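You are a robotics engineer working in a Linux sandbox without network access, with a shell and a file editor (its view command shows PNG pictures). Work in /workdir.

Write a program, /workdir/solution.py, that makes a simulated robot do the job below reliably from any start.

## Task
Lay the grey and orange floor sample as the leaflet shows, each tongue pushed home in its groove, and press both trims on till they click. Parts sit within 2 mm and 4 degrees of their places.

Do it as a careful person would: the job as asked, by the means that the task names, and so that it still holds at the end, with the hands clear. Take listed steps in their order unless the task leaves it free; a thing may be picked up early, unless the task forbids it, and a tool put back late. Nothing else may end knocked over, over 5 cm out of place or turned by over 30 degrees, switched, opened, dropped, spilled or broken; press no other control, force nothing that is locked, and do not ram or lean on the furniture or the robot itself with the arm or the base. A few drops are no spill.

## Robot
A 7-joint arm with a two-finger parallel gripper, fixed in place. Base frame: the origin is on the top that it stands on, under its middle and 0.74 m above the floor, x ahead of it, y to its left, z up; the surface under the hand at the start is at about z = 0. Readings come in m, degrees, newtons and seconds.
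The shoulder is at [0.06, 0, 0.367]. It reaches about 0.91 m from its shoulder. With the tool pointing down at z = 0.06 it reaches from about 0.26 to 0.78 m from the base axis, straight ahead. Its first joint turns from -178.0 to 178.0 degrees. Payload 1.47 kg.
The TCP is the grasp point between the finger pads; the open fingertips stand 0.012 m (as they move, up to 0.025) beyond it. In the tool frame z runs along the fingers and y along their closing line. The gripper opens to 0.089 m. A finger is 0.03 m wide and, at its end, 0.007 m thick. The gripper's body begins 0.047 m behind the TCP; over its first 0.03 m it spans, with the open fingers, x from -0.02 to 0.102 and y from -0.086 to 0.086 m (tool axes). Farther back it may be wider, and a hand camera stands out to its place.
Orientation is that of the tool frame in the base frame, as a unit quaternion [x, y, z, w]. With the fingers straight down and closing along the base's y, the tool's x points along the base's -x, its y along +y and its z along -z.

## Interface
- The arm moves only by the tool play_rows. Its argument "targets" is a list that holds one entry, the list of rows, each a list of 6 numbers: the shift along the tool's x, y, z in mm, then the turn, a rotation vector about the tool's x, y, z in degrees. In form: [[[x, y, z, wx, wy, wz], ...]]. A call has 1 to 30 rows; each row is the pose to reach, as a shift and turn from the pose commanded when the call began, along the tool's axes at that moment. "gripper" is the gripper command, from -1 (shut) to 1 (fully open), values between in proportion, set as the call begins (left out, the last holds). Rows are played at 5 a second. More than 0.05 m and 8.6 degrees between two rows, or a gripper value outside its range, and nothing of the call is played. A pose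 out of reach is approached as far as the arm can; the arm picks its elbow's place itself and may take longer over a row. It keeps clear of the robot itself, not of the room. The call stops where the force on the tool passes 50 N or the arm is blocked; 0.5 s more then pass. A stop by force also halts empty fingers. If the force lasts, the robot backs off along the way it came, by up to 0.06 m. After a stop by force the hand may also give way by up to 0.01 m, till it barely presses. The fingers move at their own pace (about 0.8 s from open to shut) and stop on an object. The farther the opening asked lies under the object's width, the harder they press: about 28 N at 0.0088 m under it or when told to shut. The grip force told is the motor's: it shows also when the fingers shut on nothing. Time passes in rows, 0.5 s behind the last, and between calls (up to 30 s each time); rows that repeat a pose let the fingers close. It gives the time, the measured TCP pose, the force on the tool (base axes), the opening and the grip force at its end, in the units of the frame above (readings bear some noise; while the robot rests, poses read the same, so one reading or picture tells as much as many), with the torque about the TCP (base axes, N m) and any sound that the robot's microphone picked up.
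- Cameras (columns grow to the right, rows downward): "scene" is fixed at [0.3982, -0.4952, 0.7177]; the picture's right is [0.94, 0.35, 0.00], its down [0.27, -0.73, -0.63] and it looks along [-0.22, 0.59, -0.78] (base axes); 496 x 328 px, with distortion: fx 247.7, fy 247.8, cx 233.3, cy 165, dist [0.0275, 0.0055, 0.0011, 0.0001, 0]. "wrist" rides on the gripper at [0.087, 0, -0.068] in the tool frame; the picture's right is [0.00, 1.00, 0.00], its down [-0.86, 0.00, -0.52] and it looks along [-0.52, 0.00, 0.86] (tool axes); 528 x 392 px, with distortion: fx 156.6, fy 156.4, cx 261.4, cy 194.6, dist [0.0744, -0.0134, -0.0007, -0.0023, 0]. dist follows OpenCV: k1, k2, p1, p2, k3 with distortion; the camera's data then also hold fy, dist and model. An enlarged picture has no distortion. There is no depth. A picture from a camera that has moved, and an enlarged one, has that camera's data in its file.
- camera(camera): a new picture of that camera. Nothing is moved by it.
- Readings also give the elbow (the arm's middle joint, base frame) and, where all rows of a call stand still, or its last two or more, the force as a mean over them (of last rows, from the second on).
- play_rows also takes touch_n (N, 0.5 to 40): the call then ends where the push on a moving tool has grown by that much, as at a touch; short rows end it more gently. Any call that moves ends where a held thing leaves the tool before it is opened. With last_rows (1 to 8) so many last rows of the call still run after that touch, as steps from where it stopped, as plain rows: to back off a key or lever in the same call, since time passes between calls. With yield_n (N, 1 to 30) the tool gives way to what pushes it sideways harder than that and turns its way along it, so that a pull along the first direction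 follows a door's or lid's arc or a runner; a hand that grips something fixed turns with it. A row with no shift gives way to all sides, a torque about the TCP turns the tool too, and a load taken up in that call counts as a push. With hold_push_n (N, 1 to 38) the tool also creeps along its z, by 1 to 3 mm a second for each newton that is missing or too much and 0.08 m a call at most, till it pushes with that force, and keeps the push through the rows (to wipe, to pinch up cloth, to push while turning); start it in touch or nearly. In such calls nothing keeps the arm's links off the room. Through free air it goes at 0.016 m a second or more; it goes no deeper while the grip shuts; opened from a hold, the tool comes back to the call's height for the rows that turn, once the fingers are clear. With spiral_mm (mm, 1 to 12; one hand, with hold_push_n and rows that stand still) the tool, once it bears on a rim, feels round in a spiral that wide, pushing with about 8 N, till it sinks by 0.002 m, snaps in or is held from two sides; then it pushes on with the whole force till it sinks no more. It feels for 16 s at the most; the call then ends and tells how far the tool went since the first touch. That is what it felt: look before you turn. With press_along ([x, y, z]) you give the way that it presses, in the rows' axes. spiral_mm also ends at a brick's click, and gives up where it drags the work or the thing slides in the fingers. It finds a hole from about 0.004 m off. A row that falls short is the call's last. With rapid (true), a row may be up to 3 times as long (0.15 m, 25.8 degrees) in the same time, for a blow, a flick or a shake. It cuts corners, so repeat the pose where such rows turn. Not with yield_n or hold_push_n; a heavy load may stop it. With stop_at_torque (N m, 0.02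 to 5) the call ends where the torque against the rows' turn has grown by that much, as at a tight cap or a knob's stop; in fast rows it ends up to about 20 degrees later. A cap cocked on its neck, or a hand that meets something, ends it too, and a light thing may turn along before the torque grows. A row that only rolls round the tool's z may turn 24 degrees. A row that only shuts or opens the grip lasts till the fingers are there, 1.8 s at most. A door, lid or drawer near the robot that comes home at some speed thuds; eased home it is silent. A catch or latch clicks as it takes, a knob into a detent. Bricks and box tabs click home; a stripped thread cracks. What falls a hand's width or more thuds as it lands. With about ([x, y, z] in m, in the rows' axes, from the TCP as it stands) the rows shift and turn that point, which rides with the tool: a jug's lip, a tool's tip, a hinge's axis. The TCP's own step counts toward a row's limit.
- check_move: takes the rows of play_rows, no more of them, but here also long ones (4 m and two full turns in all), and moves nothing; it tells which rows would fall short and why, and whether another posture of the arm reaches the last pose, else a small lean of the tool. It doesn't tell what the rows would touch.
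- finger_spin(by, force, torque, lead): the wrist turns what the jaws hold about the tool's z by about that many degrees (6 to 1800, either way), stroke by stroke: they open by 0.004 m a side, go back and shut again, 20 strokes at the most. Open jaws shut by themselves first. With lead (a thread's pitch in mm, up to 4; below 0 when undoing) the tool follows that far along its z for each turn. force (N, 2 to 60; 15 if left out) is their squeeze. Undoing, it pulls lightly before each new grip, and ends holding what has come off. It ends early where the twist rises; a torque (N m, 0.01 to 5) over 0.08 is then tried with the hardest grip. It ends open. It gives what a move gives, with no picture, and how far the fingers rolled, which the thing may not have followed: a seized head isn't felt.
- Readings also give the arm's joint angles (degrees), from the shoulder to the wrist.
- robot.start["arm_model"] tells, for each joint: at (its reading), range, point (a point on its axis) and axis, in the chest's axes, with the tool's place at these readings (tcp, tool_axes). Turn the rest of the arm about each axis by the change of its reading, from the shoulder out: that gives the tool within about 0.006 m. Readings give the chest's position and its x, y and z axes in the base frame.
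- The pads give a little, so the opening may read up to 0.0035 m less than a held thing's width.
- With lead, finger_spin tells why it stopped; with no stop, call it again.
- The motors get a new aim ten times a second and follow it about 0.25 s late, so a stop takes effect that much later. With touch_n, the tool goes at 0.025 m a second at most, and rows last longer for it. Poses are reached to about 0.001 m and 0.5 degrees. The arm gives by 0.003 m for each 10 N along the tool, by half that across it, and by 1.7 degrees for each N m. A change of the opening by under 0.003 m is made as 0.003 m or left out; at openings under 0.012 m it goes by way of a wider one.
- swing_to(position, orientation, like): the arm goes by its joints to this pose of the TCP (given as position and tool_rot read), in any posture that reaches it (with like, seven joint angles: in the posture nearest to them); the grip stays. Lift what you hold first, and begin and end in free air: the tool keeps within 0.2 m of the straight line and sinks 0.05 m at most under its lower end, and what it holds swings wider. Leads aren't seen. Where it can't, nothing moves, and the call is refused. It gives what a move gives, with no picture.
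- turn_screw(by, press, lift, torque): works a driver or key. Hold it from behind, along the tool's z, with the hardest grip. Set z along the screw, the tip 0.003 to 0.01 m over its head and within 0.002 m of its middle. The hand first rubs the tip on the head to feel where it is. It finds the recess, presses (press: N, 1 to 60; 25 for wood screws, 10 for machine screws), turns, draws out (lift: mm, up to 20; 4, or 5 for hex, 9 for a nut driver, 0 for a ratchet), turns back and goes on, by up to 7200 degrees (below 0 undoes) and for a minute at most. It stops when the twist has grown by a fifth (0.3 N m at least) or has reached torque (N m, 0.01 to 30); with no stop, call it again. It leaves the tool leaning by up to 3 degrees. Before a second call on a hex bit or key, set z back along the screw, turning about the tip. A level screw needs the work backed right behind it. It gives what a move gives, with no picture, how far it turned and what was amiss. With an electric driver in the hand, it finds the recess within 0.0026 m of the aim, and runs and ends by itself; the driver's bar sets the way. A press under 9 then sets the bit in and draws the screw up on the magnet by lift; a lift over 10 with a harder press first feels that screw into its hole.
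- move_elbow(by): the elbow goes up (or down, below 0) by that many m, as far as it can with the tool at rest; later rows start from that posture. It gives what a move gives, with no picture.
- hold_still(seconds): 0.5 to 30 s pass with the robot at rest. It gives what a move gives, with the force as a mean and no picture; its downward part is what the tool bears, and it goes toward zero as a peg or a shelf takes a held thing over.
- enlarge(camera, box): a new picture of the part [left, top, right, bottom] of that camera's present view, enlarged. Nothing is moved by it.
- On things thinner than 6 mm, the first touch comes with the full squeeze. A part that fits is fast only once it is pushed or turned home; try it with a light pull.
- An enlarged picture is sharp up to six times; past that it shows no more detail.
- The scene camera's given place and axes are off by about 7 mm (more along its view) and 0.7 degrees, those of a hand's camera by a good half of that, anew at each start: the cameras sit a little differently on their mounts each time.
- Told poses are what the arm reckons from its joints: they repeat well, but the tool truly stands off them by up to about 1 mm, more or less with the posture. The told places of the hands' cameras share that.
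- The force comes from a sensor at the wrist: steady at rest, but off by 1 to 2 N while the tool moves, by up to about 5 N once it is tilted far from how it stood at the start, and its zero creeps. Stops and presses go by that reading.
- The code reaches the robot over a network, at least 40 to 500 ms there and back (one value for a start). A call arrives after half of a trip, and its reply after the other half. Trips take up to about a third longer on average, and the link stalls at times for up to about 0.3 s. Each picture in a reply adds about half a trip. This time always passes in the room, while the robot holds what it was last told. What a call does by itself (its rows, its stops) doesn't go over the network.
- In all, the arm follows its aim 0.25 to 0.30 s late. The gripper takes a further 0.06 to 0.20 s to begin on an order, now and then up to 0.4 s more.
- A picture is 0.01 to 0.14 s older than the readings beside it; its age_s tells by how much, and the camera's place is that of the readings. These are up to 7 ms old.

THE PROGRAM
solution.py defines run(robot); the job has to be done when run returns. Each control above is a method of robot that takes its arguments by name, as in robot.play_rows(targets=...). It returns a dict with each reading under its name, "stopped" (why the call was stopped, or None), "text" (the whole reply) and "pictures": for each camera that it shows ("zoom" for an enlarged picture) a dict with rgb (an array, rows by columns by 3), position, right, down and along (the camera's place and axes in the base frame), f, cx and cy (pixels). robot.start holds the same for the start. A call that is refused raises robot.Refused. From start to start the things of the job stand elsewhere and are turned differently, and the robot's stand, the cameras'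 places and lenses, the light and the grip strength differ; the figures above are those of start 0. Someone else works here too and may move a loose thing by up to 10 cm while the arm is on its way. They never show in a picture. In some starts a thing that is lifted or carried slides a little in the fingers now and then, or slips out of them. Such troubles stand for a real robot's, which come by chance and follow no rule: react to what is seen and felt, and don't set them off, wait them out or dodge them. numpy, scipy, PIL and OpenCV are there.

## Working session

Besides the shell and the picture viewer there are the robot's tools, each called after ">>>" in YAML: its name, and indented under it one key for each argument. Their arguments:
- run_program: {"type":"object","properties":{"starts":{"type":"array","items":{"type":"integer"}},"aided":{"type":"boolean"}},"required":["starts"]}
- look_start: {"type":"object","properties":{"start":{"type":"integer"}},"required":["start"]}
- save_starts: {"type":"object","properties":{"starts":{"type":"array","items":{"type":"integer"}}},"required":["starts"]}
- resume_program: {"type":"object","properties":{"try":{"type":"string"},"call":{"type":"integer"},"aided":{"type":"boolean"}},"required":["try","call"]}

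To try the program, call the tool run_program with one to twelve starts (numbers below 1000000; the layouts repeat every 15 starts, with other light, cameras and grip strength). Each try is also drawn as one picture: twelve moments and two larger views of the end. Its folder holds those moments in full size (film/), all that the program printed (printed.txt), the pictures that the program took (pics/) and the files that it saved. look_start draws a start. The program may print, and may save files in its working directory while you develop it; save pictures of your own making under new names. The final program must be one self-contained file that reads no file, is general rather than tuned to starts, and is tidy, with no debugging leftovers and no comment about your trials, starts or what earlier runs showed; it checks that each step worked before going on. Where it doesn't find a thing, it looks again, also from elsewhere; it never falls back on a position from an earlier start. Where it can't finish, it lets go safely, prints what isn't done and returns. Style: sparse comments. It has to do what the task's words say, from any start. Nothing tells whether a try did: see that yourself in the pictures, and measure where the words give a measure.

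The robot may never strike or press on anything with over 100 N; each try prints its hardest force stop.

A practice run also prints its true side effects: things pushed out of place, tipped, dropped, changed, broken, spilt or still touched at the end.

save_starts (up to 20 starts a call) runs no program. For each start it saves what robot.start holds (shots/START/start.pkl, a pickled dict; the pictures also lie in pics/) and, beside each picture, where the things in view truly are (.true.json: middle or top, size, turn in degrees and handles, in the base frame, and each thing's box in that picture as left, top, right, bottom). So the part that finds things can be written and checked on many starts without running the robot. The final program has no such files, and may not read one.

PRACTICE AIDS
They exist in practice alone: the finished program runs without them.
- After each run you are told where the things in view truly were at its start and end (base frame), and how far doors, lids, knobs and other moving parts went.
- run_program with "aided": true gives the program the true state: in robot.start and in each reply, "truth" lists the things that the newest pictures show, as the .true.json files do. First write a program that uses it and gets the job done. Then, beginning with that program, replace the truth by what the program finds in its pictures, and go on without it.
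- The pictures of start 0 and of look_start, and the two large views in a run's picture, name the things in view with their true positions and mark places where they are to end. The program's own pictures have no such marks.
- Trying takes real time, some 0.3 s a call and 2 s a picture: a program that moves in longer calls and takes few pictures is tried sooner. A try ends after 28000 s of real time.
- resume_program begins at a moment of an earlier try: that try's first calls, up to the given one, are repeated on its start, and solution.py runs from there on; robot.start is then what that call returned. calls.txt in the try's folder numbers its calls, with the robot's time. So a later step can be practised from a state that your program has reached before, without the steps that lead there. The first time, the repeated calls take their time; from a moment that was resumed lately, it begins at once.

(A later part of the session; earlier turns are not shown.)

```bash
cd /workdir && cat src/p3_job.py
```

```text
# ---------------------------------------------------------------- the job

def steps():
    """Each part with its pose on the board, in the leaflet's order."""
    blocks = [(PATTERN[row][col], frame(-0.069 + SIDE * col, 0.069 - SIDE * row, FLOOR_Z))
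              for row in range(3) for col in range(3)]
    return blocks + [("short", frame(0.0785, 0.027, FLOOR_Z, 90)), ("long", frame(-0.015, -0.0785, FLOOR_Z))]


def between_pins(place):
    return place[0, 3] > 0.03 and place[1, 3] < -0.03


def landings(kind, place, turn):
    """Where on the board a part may be set down that is gripped with this turn."""
    if kind not in TONES:
        outward = frame(0.0006, 0) if kind == "short" else frame(0, -0.0006)
        return [outward @ place @ frame(yaw=yaw) for yaw in (0, 180)]
    if between_pins(place):
        return [] if turn % 180 else [place @ frame(0.0053, -0.022, 0, -4)]
    return [place @ (frame(0.022, -0.009) if turn % 180 else frame(0.009, -0.022))]


def square(point, half):
    return point + corners((-half, half), (-half, half), [0])


def overlap(a, b):
    """Whether two sightings (merit, kind, pose) are of the same thing."""
    return norm((a[2] - b[2])[:2, 3]) < 0.02


def level_at(T, z):
    return abs(T[2, 3] - z) < 0.0005 and T[2, 2] > 0.9999


def lowest(kind, T):
    return apply(T, outline(kind))[:, 2].min()


class Job:
    def __init__(self, robot):
        self.robot, self.arm = robot, Arm(robot)
        self.eye = inv(self.arm.pose) @ camera_pose(robot.start["pictures"]["wrist"])
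        self.mount = np.eye(4)
        self.board = self.wood = self.source = self.last_held = None
        self.failures, self.dice = 0, np.random.default_rng(0)
        self.laid, self.stock, self.leads, self.vacant, self.blocked = [], [], [], [], []

    # ------------------------------------------------------------ looking

    def look(self, points=None, camera="wrist"):
        """A picture enlarged to these points, with the hand and its load masked out."""
        arm, lens = self.arm, self.robot.start["pictures"][camera]
        low, high = np.zeros(2), np.array(lens["rgb"].shape[1::-1])
        if points is not None:
            local = apply(inv(arm.pose @ self.eye @ self.mount), points)
            ray = local[:, :2] / np.maximum(local[:, 2:], 0.3 * norm(local, axis=1, keepdims=True))
            r2 = np.minimum((ray ** 2).sum(axis=1, keepdims=True), 3)
            pixels = lens["f"] * ray * (1 + lens["dist"][0] * r2 + lens["dist"][1] * r2 ** 2) + [lens["cx"], lens["cy"]]
            low, high = np.clip(pixels.min(axis=0), 0, high - 30), np.clip(pixels.max(axis=0), 30, high)
        reply = self.robot.enlarge(camera=camera, box=[int(v) for v in (*low, *np.ceil(high))])
        view = View(reply["pictures"]["zoom"], self.mount if camera == "wrist" else np.eye(4))
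        if camera == "wrist":
            for box in hand_boxes(arm.opening):
                view.hide(apply(arm.pose, box))
        return view

    def look_at(self, kind, T, margin):
        rim = outline(kind)
        return self.look(apply(T, rim + margin * np.sign(rim) * [1, 1, 0]))

    def look_at_board(self):
        view = self.look(square(apply(self.board, (0, 0, BOARD_Z)), 0.16))
        if self.arm.load:
            kind, held = self.arm.load
            view.hide(apply(self.arm.pose @ held, outline(kind) * [1.12, 1.12, 1]))
        return view

    def cost(self, T, opening, load=None):
        """The arm's strain, a price on straying into unseen room, and some chance after a failure."""
        stray = norm((T[:3, 3] - WRIST * T[:3, 2] - self.board[:3, 3])[:2])
        return self.arm.strain(T, opening, load) + 10 * max(0, stray - 0.42) + 0.2 * self.failures * self.dice.random()

    def hover(self, point, height, aim=8, side=0.0, roll=None):
        """Brings the wrist camera over point, which then lies aim degrees behind the plumb line."""
        arm, options = self.arm, []
        wanted, weight = (arm.here()[3], 1 / 900) if roll is None else (roll, 1 / 80)
        for heading, lean, ease in product(range(0, 360, 15), (0, 15, 30), (0, 1, 2)):
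            ahead = height * np.tan(np.radians(aim and aim - lean)) - 0.03 * ease
            eye = point + ahead * unit(heading) + side * (1 - ease / 2) * unit(heading + 90)
            T = hand((0, 0, 0), heading, lean)
            T[:3, 3] = eye + [0, 0, height + 0.02 * ease] - (T @ self.eye @ self.mount)[:3, 3]
            price = weight * abs(polar(T)[3] - wanted) + lean / 40 + 0.8 * ease
            options.append((self.cost(T, arm.opening, arm.load) + price, T, ()))
        arm.travel_to_best(options, 0.09)
        if arm.twisted() and not arm.load:
            arm.unwind()
            arm.travel_to_best(options, 0.09)
        if not arm.twisted():
            arm.raise_elbow()

    def rise_high(self):
        if self.arm.pose[2, 3] < HIGH:
            self.arm.slide(frame(z=HIGH - self.arm.pose[2, 3]) @ self.arm.pose, 0.03)

    def glimpse_board(self):
        """Yields likely poses of the board, seen from one place after another."""
        arm = self.arm
        self.rise_high()
        for azimuth in (None, 0, -50, -100, 50, 100):
            if azimuth is None or arm.travel(unpolar(np.r_[azimuth, 0.3, HIGH + 0.03, 0, 0, 10, 0]), HIGH):
                seen = [find_board(self.look(camera=camera), (0.4, 0), 0.62) for camera in ("scene", "wrist")]
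                for value, T in sorted(seen, key=lambda s: -s[0]):
                    if value > 0.38 and 0.15 < norm((T[:3, 3] - SHOULDER)[:2]) < 0.8:
                        yield T

    def survey(self):
        """Finds the board and the leaflet from high above."""
        arm = self.arm
        for board in self.glimpse_board():
            views, value = [], 0
            azimuth, radius = polar(hand(board[:3, 3], 0))[:2]
            first = 90 if arm.here()[3] > 0 else -90
            for roll, lean in ((first, 0), (0, 0), (-first, 0), (-first / 2, 25), (first / 2, 25)):
                spot = np.r_[azimuth, np.clip(radius - 0.03, 0.25, 0.6), HIGH + lean / 1000, roll, 0, lean, 0]
                if not arm.travel(unpolar(spot), HIGH):
                    continue
                views.append(self.look())
                if self.board is None:
                    view = self.look(square(board[:3, 3], 0.2))
                    value, T = find_board(view, board[:3, 3], 0.12)
                    if value > 0.4:
                        self.board, self.wood = frame(z=-T[2, 3]) @ T, board_colours(view, T)[0]
                if len(views) >= 3 and self.board is not None:
                    value, arm.leaflet = find_leaflet(views, self.board)
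                    if value > 0.36:
                        return
            if self.board is not None and value > 0.25:
                return
            self.board = arm.leaflet = None
        raise Trouble("the board or the leaflet is not to be seen")

    def calibrate(self):
        """Learns how the wrist camera truly sits, from pictures of the board from six places."""
        first = 100 if self.arm.here()[3] > 0 else -100
        for _ in range(2):
            views, self.mount = [], np.eye(4)
            for i, roll in enumerate((first, first, 0, 0, -first, -first)):
                side = 0.1 if i % 4 in (0, 3) else -0.1
                self.hover(apply(self.board, (0, 0, BOARD_Z)), (0.17, 0.23)[i % 2], side=side, roll=roll)
                views.append(self.look_at_board())
            self.mount, self.board = calibrate(views, self.board)
            for view in views:
                view.pose = view.told @ self.mount
            if min(seen_merit(view, board_edges(4), self.board) for view in views) > 0.35:
                return
            self.overview()
            first = -first
        raise Trouble("the pictures of the board disagree")

    def track_board(self, view):
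        """Follows small shifts of the board; tells whether it still is where it was thought to be."""
        edges = board_edges(6, self.laid)
        T = fit([view], edges, self.board, flat(0.0015, 0.5, 0.0004))
        if seen_merit(view, edges, T) < 0.3:
            return False
        half_way = self.arm.load and gap(self.board, T)[0] < 0.002
        self.board = self.board @ twist(untwist(inv(self.board) @ T) / 2) if half_way else T
        return True

    def overview(self):
        """Looks at the board from above and finds it anew if it has been moved."""
        for roll in (None, 0, 80, -80):
            if roll is not None:
                self.hover(apply(self.board, (0, 0, BOARD_Z)), 0.4, 12, roll=roll)
                value, T = find_board(self.look(square(self.board[:3, 3], 0.3)), self.board[:3, 3], 0.16, self.laid)
                if value > 0.3:
                    self.board = frame(z=-T[2, 3]) @ T
            self.hover(apply(self.board, (0, 0, BOARD_Z)), 0.27, 14)
            if self.track_board(self.look_at_board()):
                return
        raise Trouble("the board is not to be seen")

    def on_board(self, T):
        return abs(apply(inv(self.board), T[:3, 3])[:2]).max() < 0.14

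    def is_laid(self, kind, T, eye):
        """Whether what is seen at T from eye lines up with a part that is laid already."""
        point = T[:3, 3] + (eye - T[:3, 3]) * (FLOOR_Z - T[2, 3]) / (eye[2] - T[2, 3])
        return any(k == kind and norm(apply(self.board, place[:3, 3]) - point) < 0.009 and
                   abs(wrap(bearing(T[:, 0]) - bearing((self.board @ place)[:, 0]), 180)) < 6 for k, place in self.laid)

    def spot_parts(self, view, kind, spot, half, heights):
        eye = view.pose[:3, 3]
        return [(value, kind, T) for value, T in find_parts(view, kind, spot, half, heights, self.wood)
                if not self.is_laid(kind, T, eye) and self.arm.distance(np.linspace(T[:3, 3], eye, 40)).min() > 0]

    def scan(self, spot, kind, roll=None):
        """Notes the loose parts round a spot; the kind sought is looked for on top of things, too."""
        self.hover(np.r_[spot[:2], TRAY_Z + THICK], 0.38, roll=roll)
        view = self.look(square(np.r_[spot[:2], TRAY_Z], 0.22))
        found, fresh = [], []
        for k in {k for k, _ in steps()[len(self.laid):]}:
            found += self.spot_parts(view, k, spot, 0.24, TOPS if k == kind else TOPS[:1])
        for entry in sorted(found, key=lambda f: -f[0]):
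            if not any(overlap(entry, other) for other in fresh):
                fresh.append(entry)
        self.stock = fresh + [old for old in self.stock if not any(overlap(old, new) for new in fresh)]

    def examine(self, kind, guess):
        """The pose of a part near guess, from close above, or None. What lies oddly is seen from three sides."""
        block, edges = kind in TONES, part_edges(kind)
        height, roll = (0.19 if block else 0.26), (None, 40, -40, 100, -100)[self.failures % 5]
        self.hover(guess[:3, 3], height, 0 if block else 8, roll=roll)
        views = [self.look_at(kind, guess, 0.035)]
        found = self.spot_parts(views[0], kind, guess[:3, 3], 0.03, TOPS)
        if not found:
            return None
        T = lie(views, kind, max(found, key=lambda f: f[0])[2])
        if not level_at(T, TOPS[0]) or merit(views, edges, T) < 0.45 or (block and abs(tongue_sign(views[0], T)) < 0.3):
            for side in (0.07, -0.07):
                self.hover(T[:3, 3], height, side=side)
                views.append(self.look_at(kind, T, 0.02))
                T = lie(views, kind, T)
        if merit(views, edges, T) < 0.35 or self.is_laid(kind, T, views[0].pose[:3, 3]):
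            return None
        sign = np.mean([tongue_sign(view, T) for view in views]) if block else 1
        if block and self.last_held is not None and gap(T, self.last_held)[0] < 0.06 and self.on_board(T):
            sign += 0.6 * T[:3, 0] @ self.last_held[:3, 0]
        return T @ frame(yaw=180 * (sign < 0)) if abs(sign) > 0.05 else None

    def find(self, kind):
        """The pose of a loose part of this kind; what lies on the board comes first."""
        def rank(entry):
            value, _, T = entry
            on_board = self.on_board(T)
            awkward = sum(gap(T, B)[0] < 0.02 for B in self.blocked)
            return value > 0.45, on_board, value if on_board else abs(norm((T[:3, 3] - SHOULDER)[:2]) - 0.45) - awkward

        side, middle = (1 if kind == "orange" else -1), self.board[:3, 3]
        spots = [*apply(self.arm.leaflet, [(0.29 * s, -0.175, 0) for s in (side, -side)]), middle]
        spots += [middle + 0.3 * unit(bearing(self.arm.leaflet[:, 1]) + a) for a in (140, -140, 60, -60, 180)]
        misses = []
        for _ in range(30):
            known = [e for e in self.stock if e[1] == kind and sum(overlap(e, miss) for miss in misses) < 2]
            if self.leads:
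                self.scan(self.leads.pop(), kind)
            elif known:
                best = max(known, key=rank)
                self.stock = [entry for entry in self.stock if entry is not best]
                T = self.examine(kind, best[2])
                if T is not None:
                    return T
                if best[0] > 0.45 and not any(overlap(best, miss) for miss in misses):
                    self.leads.append(best[2][:3, 3])
                misses.append(best)
            elif spots:
                spot = spots.pop(0)
                if self.arm.distance(spot[None])[0] > 0.03 and norm((spot - SHOULDER)[:2]) < 0.8:
                    self.scan(spot, kind, (None, 60, -60)[self.failures % 3])
            else:
                break
        raise Trouble("none is to be seen")

    # ------------------------------------------------------------ handling

    def plans(self, kind, T, place, view):
        """Ways to grip the part at T and to set it down, with their costs."""
        block = kind in TONES
        width, depth = (SIDE + TONGUE, 0.012) if block else (SIZES[kind][1], 0.006)
        opening, plans = width + 0.011, []
        near = [V for V in self.vacant if 0.3 < norm((V[:3, 3] - SHOULDER)[:2]) < 0.62][:2]
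        for turn, lean, shift in product(range(0, 360, 90 if block else 180), (0, 10, -10, 18, -18, 25, -25, 32, 40),
                                         (0,) if block else (0, -0.025, 0.025)):
            middle = np.array([-TONGUE / 2, TONGUE / 2, 0] if block else [shift, 0, 0])
            grip = stance(middle, turn, lean, width, depth)
            load = (kind, inv(grip))
            price = self.cost(T @ grip, opening) + self.cost(frame(z=0.035) @ T @ grip, opening)
            if not np.isfinite(price):
                continue
            price += abs(lean) / 25 + 40 * abs(shift) + self.arm.turn_cost(T @ grip)
            price += 3 * clutter(view, T @ frame(*middle, turn), opening)
            price += 3 * sum(gap(T, B)[0] < 0.02 and abs(B[:3, 1] @ (T @ grip)[:3, 1]) > 0.7 for B in self.blocked)
            goals = [(self.board @ L, L, 0) for L in landings(kind, place, turn)]
            if block:
                goals += [(V @ frame(yaw=yaw), None, 8) for V in near for yaw in range(0, 360, 90)]
            for goal, landing, extra in goals:
                turning = abs(polar(goal @ grip)[3] - polar(T @ grip)[3]) / 900
                plans.append((price + extra + turning + self.cost(goal @ grip, width, load), grip, goal, landing))
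        return cheapest(plans, 12), opening

    def carry_pose(self, kind, T, held):
        """Tool pose that holds the part over T at carrying height."""
        return frame(z=max(CARRY_Z - lowest(kind, T), 0.02)) @ T @ inv(held)

    def pick(self, kind, T, place):
        """Takes the part at T; returns where to set it down: on the board, or else (None) at a handier spot."""
        arm = self.arm
        plans, opening = self.plans(kind, T, place, self.look_at(kind, T, 0.025))
        options = []
        for price, grip, goal, landing in plans:
            start, end = (self.carry_pose(kind, P, inv(grip)) for P in (T, goal))
            carry = next(arm.routes(polar(start), polar(end), end[2, 3], opening - 0.011, (kind, inv(grip))), None)
            if carry:
                then = [T @ grip, start] + thinned(carry, 12) + [goal @ grip]
                options.append((price, frame(z=0.035) @ T @ grip, then, grip, goal, landing))
        self.leads.append(T[:3, 3])
        grip, goal, landing = arm.travel_to_best(options, 0.09, opening)[3:]
        view, edges = self.look_at(kind, T, 0.015), part_edges(kind)
        now = fit([view], edges, T, flat(0.0015, 1, 0.0005))
        if seen_merit(view, edges, now) < 0.3 or gap(now, T)[0] > 0.005:
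            raise Trouble("the part is no longer where it was")
        T = now
        arm.slide(frame(z=0.016) @ T @ grip, 0.01)
        if arm.feel(T @ grip):
            short = arm.pose[2, 3] - (T @ grip)[2, 3]
            if short > (0.005 if kind in TONES else 0.002):
                self.blocked.append(frame(*(T[:3, 3] - arm.pose[:3, 3])) @ arm.pose)
                raise Trouble("a finger came down on something")
            arm.rise(0.003)
        held = inv(grip) @ inv(T) @ frame(z=(T @ grip)[2, 3] - arm.pose[2, 3]) @ T
        arm.grip(0)
        if not self.holds(kind):
            raise Trouble("the grip missed")
        arm.load, self.source = (kind, held), T
        arm.slide(self.carry_pose(kind, arm.pose @ held, held), 0.008)
        self.leads.pop()
        if kind in TONES and abs(T[2, 3] - TOPS[0]) < 0.002 and T[2, 2] > 0.999:
            self.vacant = [V for V in self.vacant if gap(V, T)[0] > 0.06] + [T]
        return goal, landing

    def holds(self, kind):
        return -0.004 < self.arm.opening - SIZES[kind][1] < (0.006 if kind in TONES else 0.002)

    def check_load(self):
        """Measures how the part sits in the fingers now."""
        arm = self.arm
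        kind, held = arm.load
        if not self.holds(kind):
            raise Trouble("the part has left the fingers")
        T = arm.pose @ held
        square_on = frame(yaw=round((bearing(arm.pose[:, 1]) + 90 - bearing(T[:, 0])) / 90) * 90)
        T = fit_held(self.look_at(kind, T, 0.012), kind, T @ square_on)
        if T is not None:
            arm.load = (kind, inv(arm.pose) @ T @ inv(square_on))

    def bring(self, goal):
        arm = self.arm
        above = self.carry_pose(arm.load[0], goal, arm.load[1])
        arm.travel_to_best([(0, above, ())], above[2, 3])

    def lower(self, goal, rest):
        """Lowers the load toward goal until it touches or its underside is at height rest; returns that height."""
        arm = self.arm
        kind, held = arm.load
        bottom = lowest(kind, goal)
        arm.slide(frame(z=FLOOR_Z + 0.004 - bottom) @ goal @ inv(held), 0.006)
        arm.feel(frame(z=rest - bottom) @ goal @ inv(held), creep=0.007)
        if not self.holds(kind):
            raise Trouble("the part has left the fingers")
        return lowest(kind, arm.pose @ held)

    def release(self):
        arm = self.arm
        self.last_held = arm.pose @ arm.load[1]
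        arm.grip(arm.opening + 0.0075)
        arm.load = None
        arm.rise(0.024, 0.008)
        return self.last_held

    def set_down(self, kind, landing):
        """Carries the part to its landing on the board and lets go; returns its pose on the board."""
        block = kind in TONES
        for nudge in (0, 0.001, -0.001, 0.002, -0.002):
            self.bring(self.board @ landing)
            self.check_load()
            if not self.track_board(self.look_at_board()):
                self.overview()
                self.bring(self.board @ landing)
                self.check_load()
            goal = self.board @ frame(nudge) @ landing
            if self.lower(goal, BOARD_Z - 0.003 if block else PIN_Z - 0.0035) < (BOARD_Z + 0.003 if block else PIN_Z - 0.002):
                return inv(self.board) @ self.release()
            self.arm.rise(0.012, 0.006)
        raise Trouble("the part does not go down on the board")

    def touch_pose(self, point, heading, depth, stroke):
        """Brings the shut fingers over a point of the board; returns their pose down at it."""
        arm, options = self.arm, []
        for turn, lean in product((0, 180), (0, 10, -10, 20, -20)):
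            T = self.board @ stance(point, heading + turn, lean, 0, depth)
            end = frame(*(self.board[:3, :3] @ stroke)) @ T
            above = frame(z=depth + 0.007) @ T
            options.append((self.cost(T, 0) + self.cost(end, 0) + abs(lean) / 15 + arm.turn_cost(T), above, (T, end)))
        return arm.travel_to_best(options, FLOOR_Z + 0.007 + fingertip(0), 0)[2]

    def push_home(self, place, T):
        """Pushes the block at T on the board into the corner, side by side; tells whether it all went."""
        arm = self.arm
        offset = np.r_[(T - place)[:2, 3], 0]
        first = int(-offset[1] > offset[0])
        slack = 0.004 + SIDE / 2 * abs(T[1, 0])
        for axis in (first, 1 - first, first):
            outward = unit(-90 * axis)
            away = max(offset @ outward, 0) + slack
            offset[axis] = 0
            point = place[:3, 3] + offset + (SIDE / 2 + FINGER + away) * outward
            if between_pins(place) and axis == 0:
                point[1] += 0.013
            start, end = self.touch_pose(point, 90 - 90 * axis, 0.0065, -(away + 0.0025) * outward)
            if arm.press(start, creep=0.001) > 0.002:
                arm.rise(0.012, 0.006)
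                return False
            short = arm.press(end, 3.5, 0.003, 0.005)
            back = frame(*(self.board[:3, :3] @ outward * 0.004)) @ arm.pose
            arm.play([back, back, frame(z=0.007) @ back, frame(z=0.0145) @ back])
            if short > 0.0045:
                return False
            slack = 0.005
        return True

    def press_home(self, kind, place):
        """Presses a trim down in the middle and by each pin; tells whether it has clicked."""
        arm = self.arm
        for along in (0, HOLES[kind] - 0.02, 0.02 - HOLES[kind]):
            start, _ = self.touch_pose(apply(place, (along, 0, 0)), bearing(place[:, 0]), 0, np.zeros(3))
            arm.feel(frame(z=-0.003) @ start, creep=0.007)
            arm.play(arm.line(arm.pose, frame(z=-0.016) @ arm.pose, 0.001), touch_n=30 if arm.clicked or not along else 38)
            arm.play(arm.line(arm.pose, frame(z=0.024) @ arm.pose, 0.006))
        return arm.clicked

    def inspect(self, kind, place):
        """From the overview: the pose on the board of the part at or beside its place, or None."""
        view, edges = self.look_at(kind, self.board @ place, 0.03), laid_edges(kind)
        guesses = [frame(x, -y) for x in (0, 0.009, 0.018) for y in (0, 0.009, 0.018)] if kind in TONES else [frame()]
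        fits = [fit([view], edges, self.board @ guess @ place, flat(0.0025, 1.5)) for guess in guesses]
        values = [seen_merit(view, edges, T) * likeness(view, kind, T, self.wood) for T in fits]
        return inv(self.board) @ fits[np.argmax(values)] if max(values) > 0.3 else None

    def fetch(self, kind, place):
        """Gets a part onto the board beside its place; returns its pose there."""
        for _ in range(3):
            T = self.find(kind)
            local = inv(self.board) @ T
            if pushable(kind, place, local):
                return local
            goal, landing = self.pick(kind, T, place)
            if landing is not None:
                return self.set_down(kind, landing)
            self.bring(goal)
            self.check_load()
            self.lower(goal, lowest(kind, goal) - 0.003)
            self.stock.append((1, kind, self.release()))
        raise Trouble("no grip suits the place")

    def lay(self, kind, place):
        block, T = kind in TONES, self.fetch(kind, place)
        self.leads.append(apply(self.board, T[:3, 3]))
        for tolerance in (0.0012, 0.0016, 0.002, 0.002):
            pushed = block and self.push_home(place, T)
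            self.overview()
            T = self.inspect(kind, place)
            if T is None or not pushable(kind, place, T):
                break
            if pushed and seated(place, T, tolerance) if block else self.press_home(kind, place):
                self.leads.pop()
                return
        raise Trouble("the part is not home")

    def confirm(self):
        """Checks in a last picture that every part lies in its place."""
        self.overview()
        for kind, place in self.laid:
            view, T = self.look_at(kind, self.board @ place, 0.012), self.board @ place
            if likeness(view, kind, T, self.wood) < 0.3 or (kind not in TONES and merit([view], part_edges(kind), T, 0.0015) < 0.3):
                raise Trouble(f"a {NAMES[kind]} is not seen in its place")

    def recover(self):
        """Puts back what the hand still holds, or notes where it was lost, and lifts the hand."""
        arm = self.arm
        if arm.load and self.holds(arm.load[0]):
            kind = arm.load[0]
            try:
                self.bring(self.source)
            except Trouble as trouble:
                print(f"setting the {NAMES[kind]} down where it is: {trouble}")
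            arm.feel(frame(z=-lowest(kind, arm.pose @ arm.load[1]) - 0.003) @ arm.pose)
            self.leads.append(self.release()[:3, 3])
        elif arm.load:
            self.last_held, arm.load = arm.pose @ arm.load[1], None
            self.leads.append(self.last_held[:3, 3])
        elif arm.opening > 0.005 and arm.pose[2, 3] < 0.06:
            arm.grip(arm.opening + 0.006)
        if arm.pose[2, 3] < 0.08:
            arm.play(arm.line(arm.pose, frame(z=0.08 - arm.pose[2, 3]) @ arm.pose, 0.01))

    def attempt(self, what, action, tries):
        for self.failures in range(tries):
            try:
                return action()
            except (Trouble, ValueError, self.robot.Refused) as trouble:
                print(f"{what}: {trouble}")
            try:
                self.recover()
                if self.failures % 3 == 2:
                    self.arm.unwind()
            except (Trouble, self.robot.Refused) as trouble:
                print(f"while recovering: {trouble}")
        raise GiveUp(f"{what} failed {tries} times")

    def work(self):
        self.attempt("finding the board", self.survey, 2)
        self.attempt("measuring the board", self.calibrate, 3)
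        for kind, place in steps():
            self.attempt(f"laying the {NAMES[kind]}", lambda: self.lay(kind, place), 9)
            self.laid.append((kind, place))
            self.arm.clicked, self.last_held = False, None
        self.attempt("the last check", self.confirm, 3)


def run(robot):
    job = Job(robot)
    try:
        job.work()
        print("The floor sample is laid and both trims have clicked on.")
    except GiveUp as reason:
        left = ", ".join(NAMES[kind] for kind, _ in steps()[len(job.laid):])
        print(f"Stopped: {reason}. Not done: {left or 'the last check'}.")
```

```bash
cd /workdir && cat dev.py build.sh lg.sh sh.py t10.py data.py vis.py ed.py; ls runs | tail -30
```

```text
# ======== development wrapper
import pickle, inspect as _i, time as _t
np.set_printoptions(precision=2,suppress=True,linewidth=200)
LOG=[]; TXT=[]; DROP=0.4; DROPS=6; DSEED=0
def say(*a): TXT.append(' '.join(str(x) for x in a))
_print=print
def print(*a):
    if not str(a[0]).startswith(('laying','while')): _print(*a)
    say('!!',*a)
def mm(A,B): return untwist(inv(A)@B)*[1000,1000,1000,1,1,1]
def run(robot, _run=run):
    J={}
    en=robot.enlarge
    oi=Job.__init__
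    def init(s,r): oi(s,r); J['j']=s
    Job.__init__=init
    ol=Job.look
    def look(s,points=None,camera='wrist'):
        pics={}
        class R:
            start=robot.start
            def enlarge(_,**k): r=en(**k); pics['r']=r; return r
        s.robot=R()
        try: v=ol(s,points,camera)
        finally: s.robot=robot
        tag=[f.function for f in _i.stack()[1:5] if not f.function.startswith(('look','<','w_'))][0]
        if _i.stack()[1].function=='look_at_board': tag+='.board'
        LOG.append(dict(tag=tag,pic=pics['r']['pictures']['zoom'],tool=s.arm.pose,opening=s.arm.opening,cam=camera,pts=points,mount=s.mount,board=s.board,load=s.arm.load,laid=list(s.laid),truth=pics['r'].get('truth'),wood=s.wood,leaflet=s.arm.leaflet))
        return v
    Job.look=look
    def hook(cls,name,fn):
        o=getattr(cls,name)
        def w_(s,*a,**k):
            pre=dict(board=getattr(s,'board',None),load=getattr(getattr(s,'arm',s),'load',None))
            r=o(s,*a,**k); fn(s,a,r,pre); return r
        setattr(cls,name,w_)
    n=lambda:'#%d'%(len(LOG)-1)
    hook(Job,'survey',lambda s,a,r,p:say('survey',n(),s.board[:2,3]*1000,round(bearing(s.board[:,0]),1),'leaflet',apply(s.arm.leaflet,(0,.0965,0))[:2]*1000,round(bearing(s.arm.leaflet[:,0]),1)))
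    hook(Job,'calibrate',lambda s,a,r,p:say('calib',n(),mm(np.eye(4),s.mount),s.board[:2,3]*1000,round(bearing(s.board[:,0]),2)))
    hook(Job,'track_board',lambda s,a,r,p:say('  board',n(),r,mm(p['board'],s.board)[[0,1,2,5]],round(seen_merit(a[0],board_edges(6,s.laid),s.board),2)))
    hook(Job,'scan',lambda s,a,r,p:say('  scan',n(),[(k[0]+'%.2f'%v) for v,k,T in s.stock]))
    hook(Job,'examine',lambda s,a,r,p:say(len(s.laid),'examine',n(),a[0],None if r is None else (r[:3,3]*1000,round(bearing(r[:,0])),float(round(np.degrees(np.arccos(min(1,r[2,2]))),1)))))
    hook(Job,'pick',lambda s,a,r,p:say('  pick',n(),polar(s.arm.pose),'op',round(s.arm.opening*1000,1),'shift',mm(a[1],s.source)[[0,1,2,5]],np.round(s.arm.reply['joint angles']),'' if r[1] is not None else 'STAGING'))
    hook(Job,'check_load',lambda s,a,r,p:say('  held',n(),mm(inv(p['load'][1]),inv(s.arm.load[1])),'op',round(s.arm.opening*1000,1)))
    hook(Job,'lower',lambda s,a,r,p:say('  lower',round(r*1000,1),bool(s.arm.reply['stopped']),np.array(s.arm.reply['wrist_force']),polar(s.arm.pose)[[1,3,5]]))
    hook(Job,'inspect',lambda s,a,r,p:say('  inspect',n(),None if r is None else mm(a[1],r)[[0,1,2,5]]))
    def felt(s,a,r,p):
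        c=[f.function for f in _i.stack()[2:6] if f.function not in('press','w_')][0]
        if r and ('was asked' not in s.reply['stopped'] or c not in('push_home','lower') or c=='push_home' and gap(s.pose,a[0])[0]>.004): say('    feel',c,round(gap(s.pose,a[0])[0]*1000,1),'z',round(s.pose[2,3]*1000,1),np.array(s.reply['wrist_force']),s.reply['stopped'][:90] if 'was asked' not in s.reply['stopped'] else '')
    hook(Arm,'feel',felt)
    hook(Arm,'press',lambda s,a,r,p:len(a)>1 and say('    push',round(r*1000,1),round(norm(s.reply['wrist_force'][:2]),1)))
    hook(Arm,'unwind',lambda s,a,r,p:say('    unwind',np.round(s.joints)))
    def played(s,a,r,p):
        if s.reply.get('heard') or _i.stack()[2].function=='press_home' and r: say('    heard',s.reply.get('heard'),'z',round(s.pose[2,3]*1000,1),np.array(s.reply['wrist_force']))
    hook(Arm,'play',played)
    cm=robot.check_move
    def check(**k):
        r=cm(**k)
        if r.get('would fall short'): say('    nofollow',[f.function for f in _i.stack()[2:9] if not f.function.startswith(('w_','travel','can'))][0],r['text'].split('(',1)[1].split(':')[1][:45])
        return r
    robot.check_move=check
    if DROP:
        op=Arm.play; rg=np.random.default_rng(int(abs(robot.start['pictures']['wrist']['f'])*1e3)+DSEED); left=[DROPS]
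        def w_(s,poses,opening=None,**k):
            if s.load and len(poses)>5 and not k and left[0] and 'bring' in [f.function for f in _i.stack()[1:7]] and rg.random()<DROP:
                left[0]-=1; i=int(rg.integers(1,len(poses)-1))
                r=op(s,poses[:i])
                if r: return r
                s.read(robot.play_rows(targets=s.rows(poses[i:i+2]),gripper=float((s.opening+.012)/.0889*2-1)))
                s.read(robot.hold_still(seconds=.5)); op(s,[frame(z=.02)@s.pose]); op(s,[s.pose],0)
                say('   DROP',s.load[0],np.round((inv(J['j'].board)@s.pose@s.load[1])[:3,3]*1000)); return 'injected drop'
            return op(s,poses,opening,**k)
        Arm.play=w_
    t=_t.process_time()
    try: _run(robot)
    finally:
        _print('cpu',round(_t.process_time()-t)); pickle.dump(LOG,open('log.pkl','wb')); open('log.txt','w').write('\n'.join(TXT)+'\n')
#!/bin/bash
cd /workdir; cat src/p*.py > sol.py; cat sol.py $1 > solution.py; python -c "import solution"
#!/bin/bash
# compact log
sed 's/np.float64(\([-0-9.]*\))/\1/; s/array(//' runs/$1/log.txt | cut -c1-${2:-170} | uniq -c | sed 's/^ *1 //'
from t10 import *
# show log pictures: sh.py run i j k
L=list(logs(sys.argv[1]))[0][1]
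ims=[]
for i in map(int,sys.argv[2:]):
    l=L[i]; im=l['pic']['rgb'].copy(); v=mk(l,l['mount'])
    cv2.putText(im,'%d %s'%(i,l['tag']),(5,20),0,.6,(0,255,255),2); ims.append(im)
save(ims,'v/a.png',3 if len(ims)!=4 else 2)
from data import *
import sys
def tparts(T):
    out=[]
    for k,n in (('orange','orange floor'),('grey','grey floor'),('short','short edge'),('long','long edge')):
        for t in T or []:
            if n in t['name']: out.append((k,S.frame(*t['centre'][:2],t['centre'][2]+.007,t['yaw'])@(S.frame(.0015,-.0015) if k in('orange','grey') else S.frame(yaw=90*(k=='short'))),t['tilt']))
    return out
def logs(pat):
    for f in sorted(glob.glob(f'runs/{pat}/log.pkl')):
        L=pickle.load(open(f,'rb'))
        if isinstance(L,list): yield f.split('/')[1],L
def crop(l,v,T,h=.045,n=120):
    t=np.linspace(-h,h,n); X=np.stack([*np.meshgrid(t,-t),np.zeros((n,n))],-1)
    uv=v.project(S.apply(T,X)).astype(np.float32)
    return cv2.remap(np.ascontiguousarray(l['pic']['rgb']),uv,None,cv2.INTER_CUBIC)
if __name__=='__main__':
    C=[]
    for name,L in logs('01[45]*'):
        sc=[(i,l) for i,l in enumerate(L) if l['tag']=='scan']
        for i,l in sc[:7]:
            v=mk(l,l['mount']); c=l['pts'].mean(0); PP=tparts(l['truth'])
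            for z in (.018,.034) if np.linalg.norm((c-l['board'][:3,3])[:2])<.25 else (.018,):
                for val,T in S.find_parts(v,'grey',np.r_[c[:2],z],.22,l['wood']):
                    ok=any(k=='grey' and np.linalg.norm(T[:2,3]-Q[:2,3])<.012 for k,Q,_ in PP)
                    C.append((name,i,ok,val,T))
    pickle.dump(C,open('v/greyc.pkl','wb')); print(len(C),sum(c[2] for c in C))
import pickle,glob,numpy as np,cv2
from vis import save
def runs(pat='01[12]'):
    out={}
    for f in sorted(glob.glob(f'runs/{pat}_start*/log.pkl')):
        out[int(f.split('start')[1].split('/')[0])]=pickle.load(open(f,'rb'))
    return out
def tagged(L,t): return [l for l in L if l['tag']==t]
import sol as S
np.set_printoptions(precision=2,suppress=True,linewidth=200)
def mk(l,mount=np.eye(4)):
    v=S.View(l['pic'],mount if l['cam']=='wrist' else np.eye(4))
    if l['cam']=='wrist':
        for b in S.hand_boxes(l['opening']): v.hide(S.apply(l['tool'],b))
    return v
def true(T,name):
    return [S.frame(*t['centre'][:2],0,t['yaw']) for t in T if name in t['name'] and 'tray' not in t['name'] and 'yaw' in t]
def err(A,B):
    d=S.untwist(np.linalg.inv(A)@B); return d*[1000,1000,1000,1,1,1]
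def draw(l,v,edges,T,col=(0,255,0),im=None,k=1):
    im=cv2.resize(l['pic']['rgb'],None,fx=k,fy=k,interpolation=cv2.INTER_CUBIC) if im is None else im
    for e in (v.project(S.apply(T,edges['ends']))+.5)*k-.5:
        cv2.line(im,*[tuple(int(x) for x in np.clip(p*16,-1e6,1e6)) for p in e],col,1,cv2.LINE_AA,4)
    return im
import numpy as np, cv2, pickle
from lib0 import Rz
def proj(pic,X):
    M=np.array([pic['right'],pic['down'],pic['along']]); Y=(np.asarray(X)-pic['position'])@M.T
    x,y=Y[...,0]/Y[...,2],Y[...,1]/Y[...,2]
    if 'dist' in pic:
        k1,k2,p1,p2,k3=pic['dist']; r=x*x+y*y; g=1+k1*r+k2*r*r+k3*r**3
        x,y=x*g+2*p1*x*y+p2*(r+2*x*x),y*g+p1*(r+2*y*y)+2*p2*x*y
    return np.stack([pic['f']*x+pic['cx'],pic.get('fy',pic['f'])*y+pic['cy']],-1)
def ortho(pic,c,yaw,z,half,res,grid=None,off=(0,0)):
    n=int(round(2*half/res)); t=(np.arange(n)-(n-1)/2)*res
    u,v=np.meshgrid(t+off[0],-t+off[1])
    X=np.stack([u,v,0*u],-1)@Rz(yaw).T+[c[0],c[1],z]
    uv=proj(pic,X).astype(np.float32)
    im=cv2.remap(np.ascontiguousarray(pic['rgb']),uv[...,0],uv[...,1],cv2.INTER_CUBIC)
    if grid:
        for ax in (0,1):
            for g in np.arange(np.ceil((off[ax]-half)/grid),(off[ax]+half)/grid):
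                k=int(round((n-1)/2+(g*grid-off[ax])/res*(1 if ax==0 else -1)))
                if 0<=k<n:
                    if ax==0: im[::6,k]=(0,255,255); cv2.putText(im,'%d'%round(g*grid*1000),(k+2,12),0,.4,(255,255,0))
                    else: im[k,::6]=(0,255,255); cv2.putText(im,'%d'%round(g*grid*1000),(2,k-2),0,.4,(255,255,0))
    return im
def save(ims,out,cols):
    h=max(i.shape[0] for i in ims);w=max(i.shape[1] for i in ims)
    M=np.zeros((h*((len(ims)+cols-1)//cols),w*cols,3),np.uint8)
    for k,i in enumerate(ims):
        if i.ndim==2: i=np.dstack([i]*3)
        M[k//cols*h:k//cols*h+i.shape[0],k%cols*w:k%cols*w+i.shape[1]]=i
    cv2.imwrite(out,M[...,::-1])
def sub(p,a,b):
    s=open(p).read(); assert s.count(a)==1,(p,a,s.count(a)); open(p,'w').write(s.replace(a,b))
def between(p,a,b,new):
    s=open(p).read(); i=s.index(a); j=s.index(b,i) if b else len(s); open(p,'w').write(s[:i]+new+s[j:])
H,A,V,J='src/p0_head.py','src/p1_arm.py','src/p2_view.py','src/p3_job.py'
012_start24
012_start25
012_start27
012_start29
012_start7
012_start8
013_start5
014_start5
015_start0
015_start1
015_start2
015_start3
016_start0
017_start0
018_start0
018_start1
018_start2
019_start2
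020_start10
020_start4
020_start6
020_start7
020_start8
020_start9
021_start11
021_start12
021_start13
021_start14
021_start2
021_start8
```

```bash
cd /workdir && ./lg.sh 021_start12 130 | grep -v "board #\|push \|held\|lower" | head -120
```

```text
survey #5 [325.29 280.48] -93.5 leaflet [600.81 290.97] -90.0
calib #11 [-2.15  1.08  1.1   0.12  0.    0.  ] [324.71 278.99] -93.6
  scan #12 ['o0.74', 'o0.72', 'o0.72', 'o0.71', 'o0.70']
0 examine #13 orange ([237.04,  49.57,  18.  ]), -90, 0.0)
  pick #15 [ 12.92   0.23   0.07 -12.92   0.    -9.64   0.  ] op 57.6 shift [ 0.26  0.06 -0.18 -0.08] [  9.  -3.   8. 177.  12.  1
  inspect #19 [ 0.41 -0.57  0.   -0.28]
1 examine #20 orange ([284.15, -67.06,  18.  ]), 5, 0.0)
  pick #22 [-16.09   0.23   0.07 -68.72  -0.01   0.16  -0.  ] op 57.6 shift [-0.63  0.38 -0.49 -0.03] [-36.   3.  14. 175. -18.   
      3     nofollow bring  joint 7 at its end (1 is at the shoulder); s
  inspect #26 [ 0.66 -0.48  0.   -0.15]
  scan #27 ['s0.78', 'l0.76', 'g0.52', 'g0.51', 'g0.49', 'g0.49', 'o0.72', 'o0.72', 'o0.70']
2 examine #28 grey ([330.1 , 628.97,  18.  ]), 0, 0.0)
  pick #30 [66.88  0.69  0.07 23.12  0.    0.   -0.  ] op 57.2 shift [ 0.18  0.98 -0.11 -0.03] [ 57.  64.  17.  62. -19.  56. -15.
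  inspect #34 [-0.05  0.38  0.    0.14]
3 examine #35 grey ([236.66, 629.02,  18.  ]), -90, 0.0)
!! laying the grey block: the part is no longer where it was
  scan #38 ['l0.69', 's0.67', 'g0.51', 'g0.51', 'g0.49', 'o0.72', 'o0.72', 'o0.70']
3 examine #39 grey ([287.36, 610.15,  18.  ]), -87, 0.0)
  pick #41 [ 69.45   0.65   0.07 -66.81   0.11   0.12   0.  ] op 57.2 shift [ 0.17  0.52 -0.18 -0.11] [ 77.  56. -10.  77.  11.  4
   DROP grey [-121.    4.   82.]
!! laying the grey block: injected drop
  scan #42 ['l0.75', 's0.54', 'g0.50', 'g0.48', 'g0.36', 'g0.31', 'g0.51', 'o0.72', 'o0.72', 'o0.70']
3 examine #43 grey None
  scan #44 ['o0.74', 'o0.72', 'o0.72', 'g0.68', 'g0.44', 'l0.75', 's0.54', 'g0.50', 'g0.31', 'g0.51']
3 examine #45 grey None
3 examine #48 grey None
  scan #49 ['l0.77', 'g0.70', 'g0.64', 'g0.52', 'g0.51', 'l0.42', 'o0.74', 'o0.72', 'o0.72', 'g0.44']
3 examine #50 grey None
3 examine #51 grey None
3 examine #52 grey ([236.8 , 528.58,  18.  ]), -90, 0.0)
  pick #54 [ 71.41   0.56   0.07 -71.07  -0.11  -0.     0.  ] op 57.6 shift [-0.5   0.26 -0.26 -0.05] [ 77.  40.  -6. 106.   7.  3
   DROP grey [-115.  -17.   82.]
!! laying the grey block: injected drop
    unwind [ 70.  -1. -13. 108.  -0.  73.   0.]
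  scan #55 ['l0.75', 's0.74', 'g0.69', 'g0.43', 'g0.51', 'o0.74', 'o0.72', 'o0.72']
3 examine #56 grey None
  scan #57 ['o0.74', 'o0.73', 'o0.73', 's0.45', 'g0.44', 'g0.36', 'l0.75', 's0.74', 'g0.51']
3 examine #60 grey ([329.57, 477.73,  22.26]), -92, 13.3)
  pick #62 [ 63.29   0.6    0.08  25.06  -0.51 -12.99   0.06] op 57.6 shift [-1.07  0.39 -0.42  0.19] [ 66.  45.  -4.  94.  -4.  5
  inspect #66 [0.01 0.3  0.   0.13]
4 examine #67 orange ([329.85,  49.62,  18.  ]), -180, 0.0)
  pick #69 [10.08  0.28  0.07 -9.85 -0.    0.11 -0.  ] op 57.6 shift [-0.15  0.19 -0.27  0.04] [ 18.   7.  -6. 167.   7.   6.   5.
  inspect #73 [ 0.24  0.15  0.   -0.04]
5 examine #74 orange ([371.82, -44.34,  18.  ]), -25, 0.0)
  pick #76 [-7.78  0.32  0.07 73.13  0.41 -0.01 -0.  ] op 57.6 shift [ 0.07  0.38 -0.45  0.07] [ -1.  11.  -5. 160.   7.  10. -78.
   DROP orange [240.  74.  83.]
!! laying the orange block: injected drop
  scan #77 ['o0.72', 'o0.71', 'g0.39', 's0.45', 'g0.36', 'l0.75', 's0.74']
5 examine #78 orange ([383.28, -13.77,  18.  ]), -24, 0.0)
  pick #80 [-1.93  0.32  0.07 67.69 -0.25 -0.03  0.  ] op 57.6 shift [ 0.32  0.47 -0.42  0.03] [ 19.  13. -16. 158.  20.  10. -83.
   DROP orange [171.  65.  83.]
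!! laying the orange block: injected drop
  scan #81 ['o0.69', 'o0.67', 'g0.40', 'o0.30', 's0.45', 'g0.36', 'l0.75', 's0.74']
5 examine #84 orange ([376.81,  87.9 ,  25.39]), -63, 18.7)
  pick #86 [ 30.31   0.32   0.08  87.22  -0.44 -18.72   0.07] op 57.6 shift [ 0.14  0.24 -0.09  0.22] [ 44.  13. -24. 154. -51.  1
  inspect #90 [0.2  0.45 0.   0.07]
6 examine #91 grey None
6 examine #92 grey None
  scan #93 ['l0.75', 's0.74', 'g0.69', 'g0.52', 's0.44', 'g0.38', 'o0.69', 'o0.30', 's0.45']
6 examine #94 grey None
  scan #95 ['g0.69', 'g0.46', 'g0.41', 'l0.75', 's0.74', 'g0.52', 's0.44', 'o0.69', 'o0.30', 's0.45']
6 examine #96 grey None
6 examine #97 grey None
6 examine #98 grey ([329.87, 532.91,  18.  ]), -92, 0.0)
  pick #100 [63.01  0.6   0.07 25.37  0.08  0.08  0.  ] op 57.6 shift [-0.44  0.21 -0.22  0.04] [ 58.  46.   5.  95.  -6.  39. -22
   DROP grey [-169.  -29.   82.]
!! laying the grey block: injected drop
  scan #101 ['g0.72', 'g0.65', 'g0.56', 'g0.53', 'g0.38', 'l0.75', 's0.74', 's0.44', 'o0.69', 'o0.30', 's0.45']
6 examine #102 grey None
  scan #103 ['g0.69', 'g0.44', 'g0.38', 'g0.56', 'l0.75', 's0.74', 's0.44', 'o0.69', 'o0.30', 's0.45']
6 examine #104 grey None
6 examine #105 grey ([321.32, 502.03,  18.  ]), -92, 0.0)
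  pick #107 [62.46  0.57  0.07 26.33 -0.33 -0.16  0.  ] op 57.6 shift [-0.55  0.39 -0.32 -0.05] [ 59.  41.   3. 104.  -4.  35. -24
   DROP grey [-140.  -36.   83.]
!! laying the grey block: injected drop
  scan #108 ['g0.66', 'g0.51', 'g0.48', 'g0.43', 'l0.75', 's0.74', 's0.44', 'o0.69', 'o0.30', 's0.45']
6 examine #109 grey None
  scan #110 ['o0.76', 'g0.67', 'g0.64', 'g0.46', 'g0.43', 'g0.51', 'l0.75', 's0.74', 's0.44', 'o0.30', 's0.45']
6 examine #111 grey None
6 examine #112 grey None
  scan #113 ['l0.72', 'g0.68', 's0.52', 'g0.47', 'g0.38', 'o0.76', 'g0.51', 's0.44', 'o0.30', 's0.45']
6 examine #114 grey None
6 examine #115 grey None
6 examine #118 grey ([302.35, 440.13,  37.94]), -90, 38.9)
  pick #120 [ 65.24   0.59   0.08  24.01   0.92 -20.78  -0.17] op 57.6 shift [-0.68  0.42 -0.13  0.08] [ 56.  43.  11.  96. -17.  
  inspect #124 [-0.06  0.13  0.    0.07]
7 examine #125 grey None
  scan #126 ['s0.75', 'l0.74', 'g0.49', 'g0.39', 'o0.76', 's0.44', 'o0.30', 's0.45']
7 examine #127 grey None
  scan #128 ['o0.73', 'g0.71', 'g0.45', 's0.75', 'l0.74', 'g0.39', 's0.44', 'o0.30', 's0.45']
7 examine #129 grey None
  scan #130 ['o0.74', 'g0.47', 'g0.45', 's0.75', 'l0.74', 'g0.39', 's0.44', 'o0.30', 's0.45']
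7 examine #131 grey None
7 examine #132 grey None
7 examine #135 grey None
  scan #136 ['o0.69', 'g0.35', 's0.75', 'l0.74', 's0.44', 'o0.30', 's0.45']
  scan #137 ['o0.74', 'g0.70', 'g0.46', 's0.75', 'l0.74', 's0.44', 'o0.30', 's0.45']
7 examine #138 grey None
  scan #139 ['o0.74', 'g0.70', 's0.75', 'l0.74', 's0.44', 'o0.30', 's0.45']
  scan #140 ['s0.74', 'l0.73', 'o0.31', 'o0.74', 'g0.70', 's0.44', 'o0.30', 's0.45']
  scan #141 ['g0.73', 'o0.71', 'g0.46', 's0.74', 'l0.73', 'o0.31', 's0.44', 'o0.30', 's0.45']
  scan #142 ['g0.73', 'o0.71', 'g0.46', 's0.74', 'l0.73', 'o0.31', 's0.44', 'o0.30', 's0.45']
!! laying the grey block: none is to be seen
7 examine #143 grey None
  scan #144 ['o0.73', 'g0.70', 'g0.44', 's0.74', 'l0.73', 'o0.31', 's0.44', 'o0.30', 's0.45']
7 examine #145 grey None
7 examine #146 grey None
  scan #147 ['l0.75', 's0.74', 's0.45', 'g0.40', 'g0.40', 'o0.73', 'o0.31', 'o0.30', 's0.45']
7 examine #150 grey None
7 examine #151 grey None
  scan #152 ['o0.72', 'l0.75', 's0.74', 's0.45', 'o0.31', 'o0.30', 's0.45']
  scan #153 ['g0.67', 'g0.44', 'o0.72', 'l0.75', 's0.74', 's0.45', 'o0.31', 'o0.30', 's0.45']
7 examine #154 grey None
  scan #155 ['g0.67', 'o0.72', 'l0.75', 's0.74', 's0.45', 'o0.31', 'o0.30', 's0.45']
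  scan #156 ['s0.75', 'l0.75', 'g0.44', 'g0.67', 'o0.72', 's0.45', 'o0.31', 'o0.30', 's0.45']
7 examine #157 grey None
  scan #158 ['o0.71', 's0.75', 'l0.75', 'g0.67', 's0.45', 'o0.31', 'o0.30', 's0.45']
  scan #159 ['o0.71', 's0.75', 'l0.75', 'g0.67', 's0.45', 'o0.31', 'o0.30', 's0.45']
!! laying the grey block: none is to be seen
7 examine #160 grey None
```

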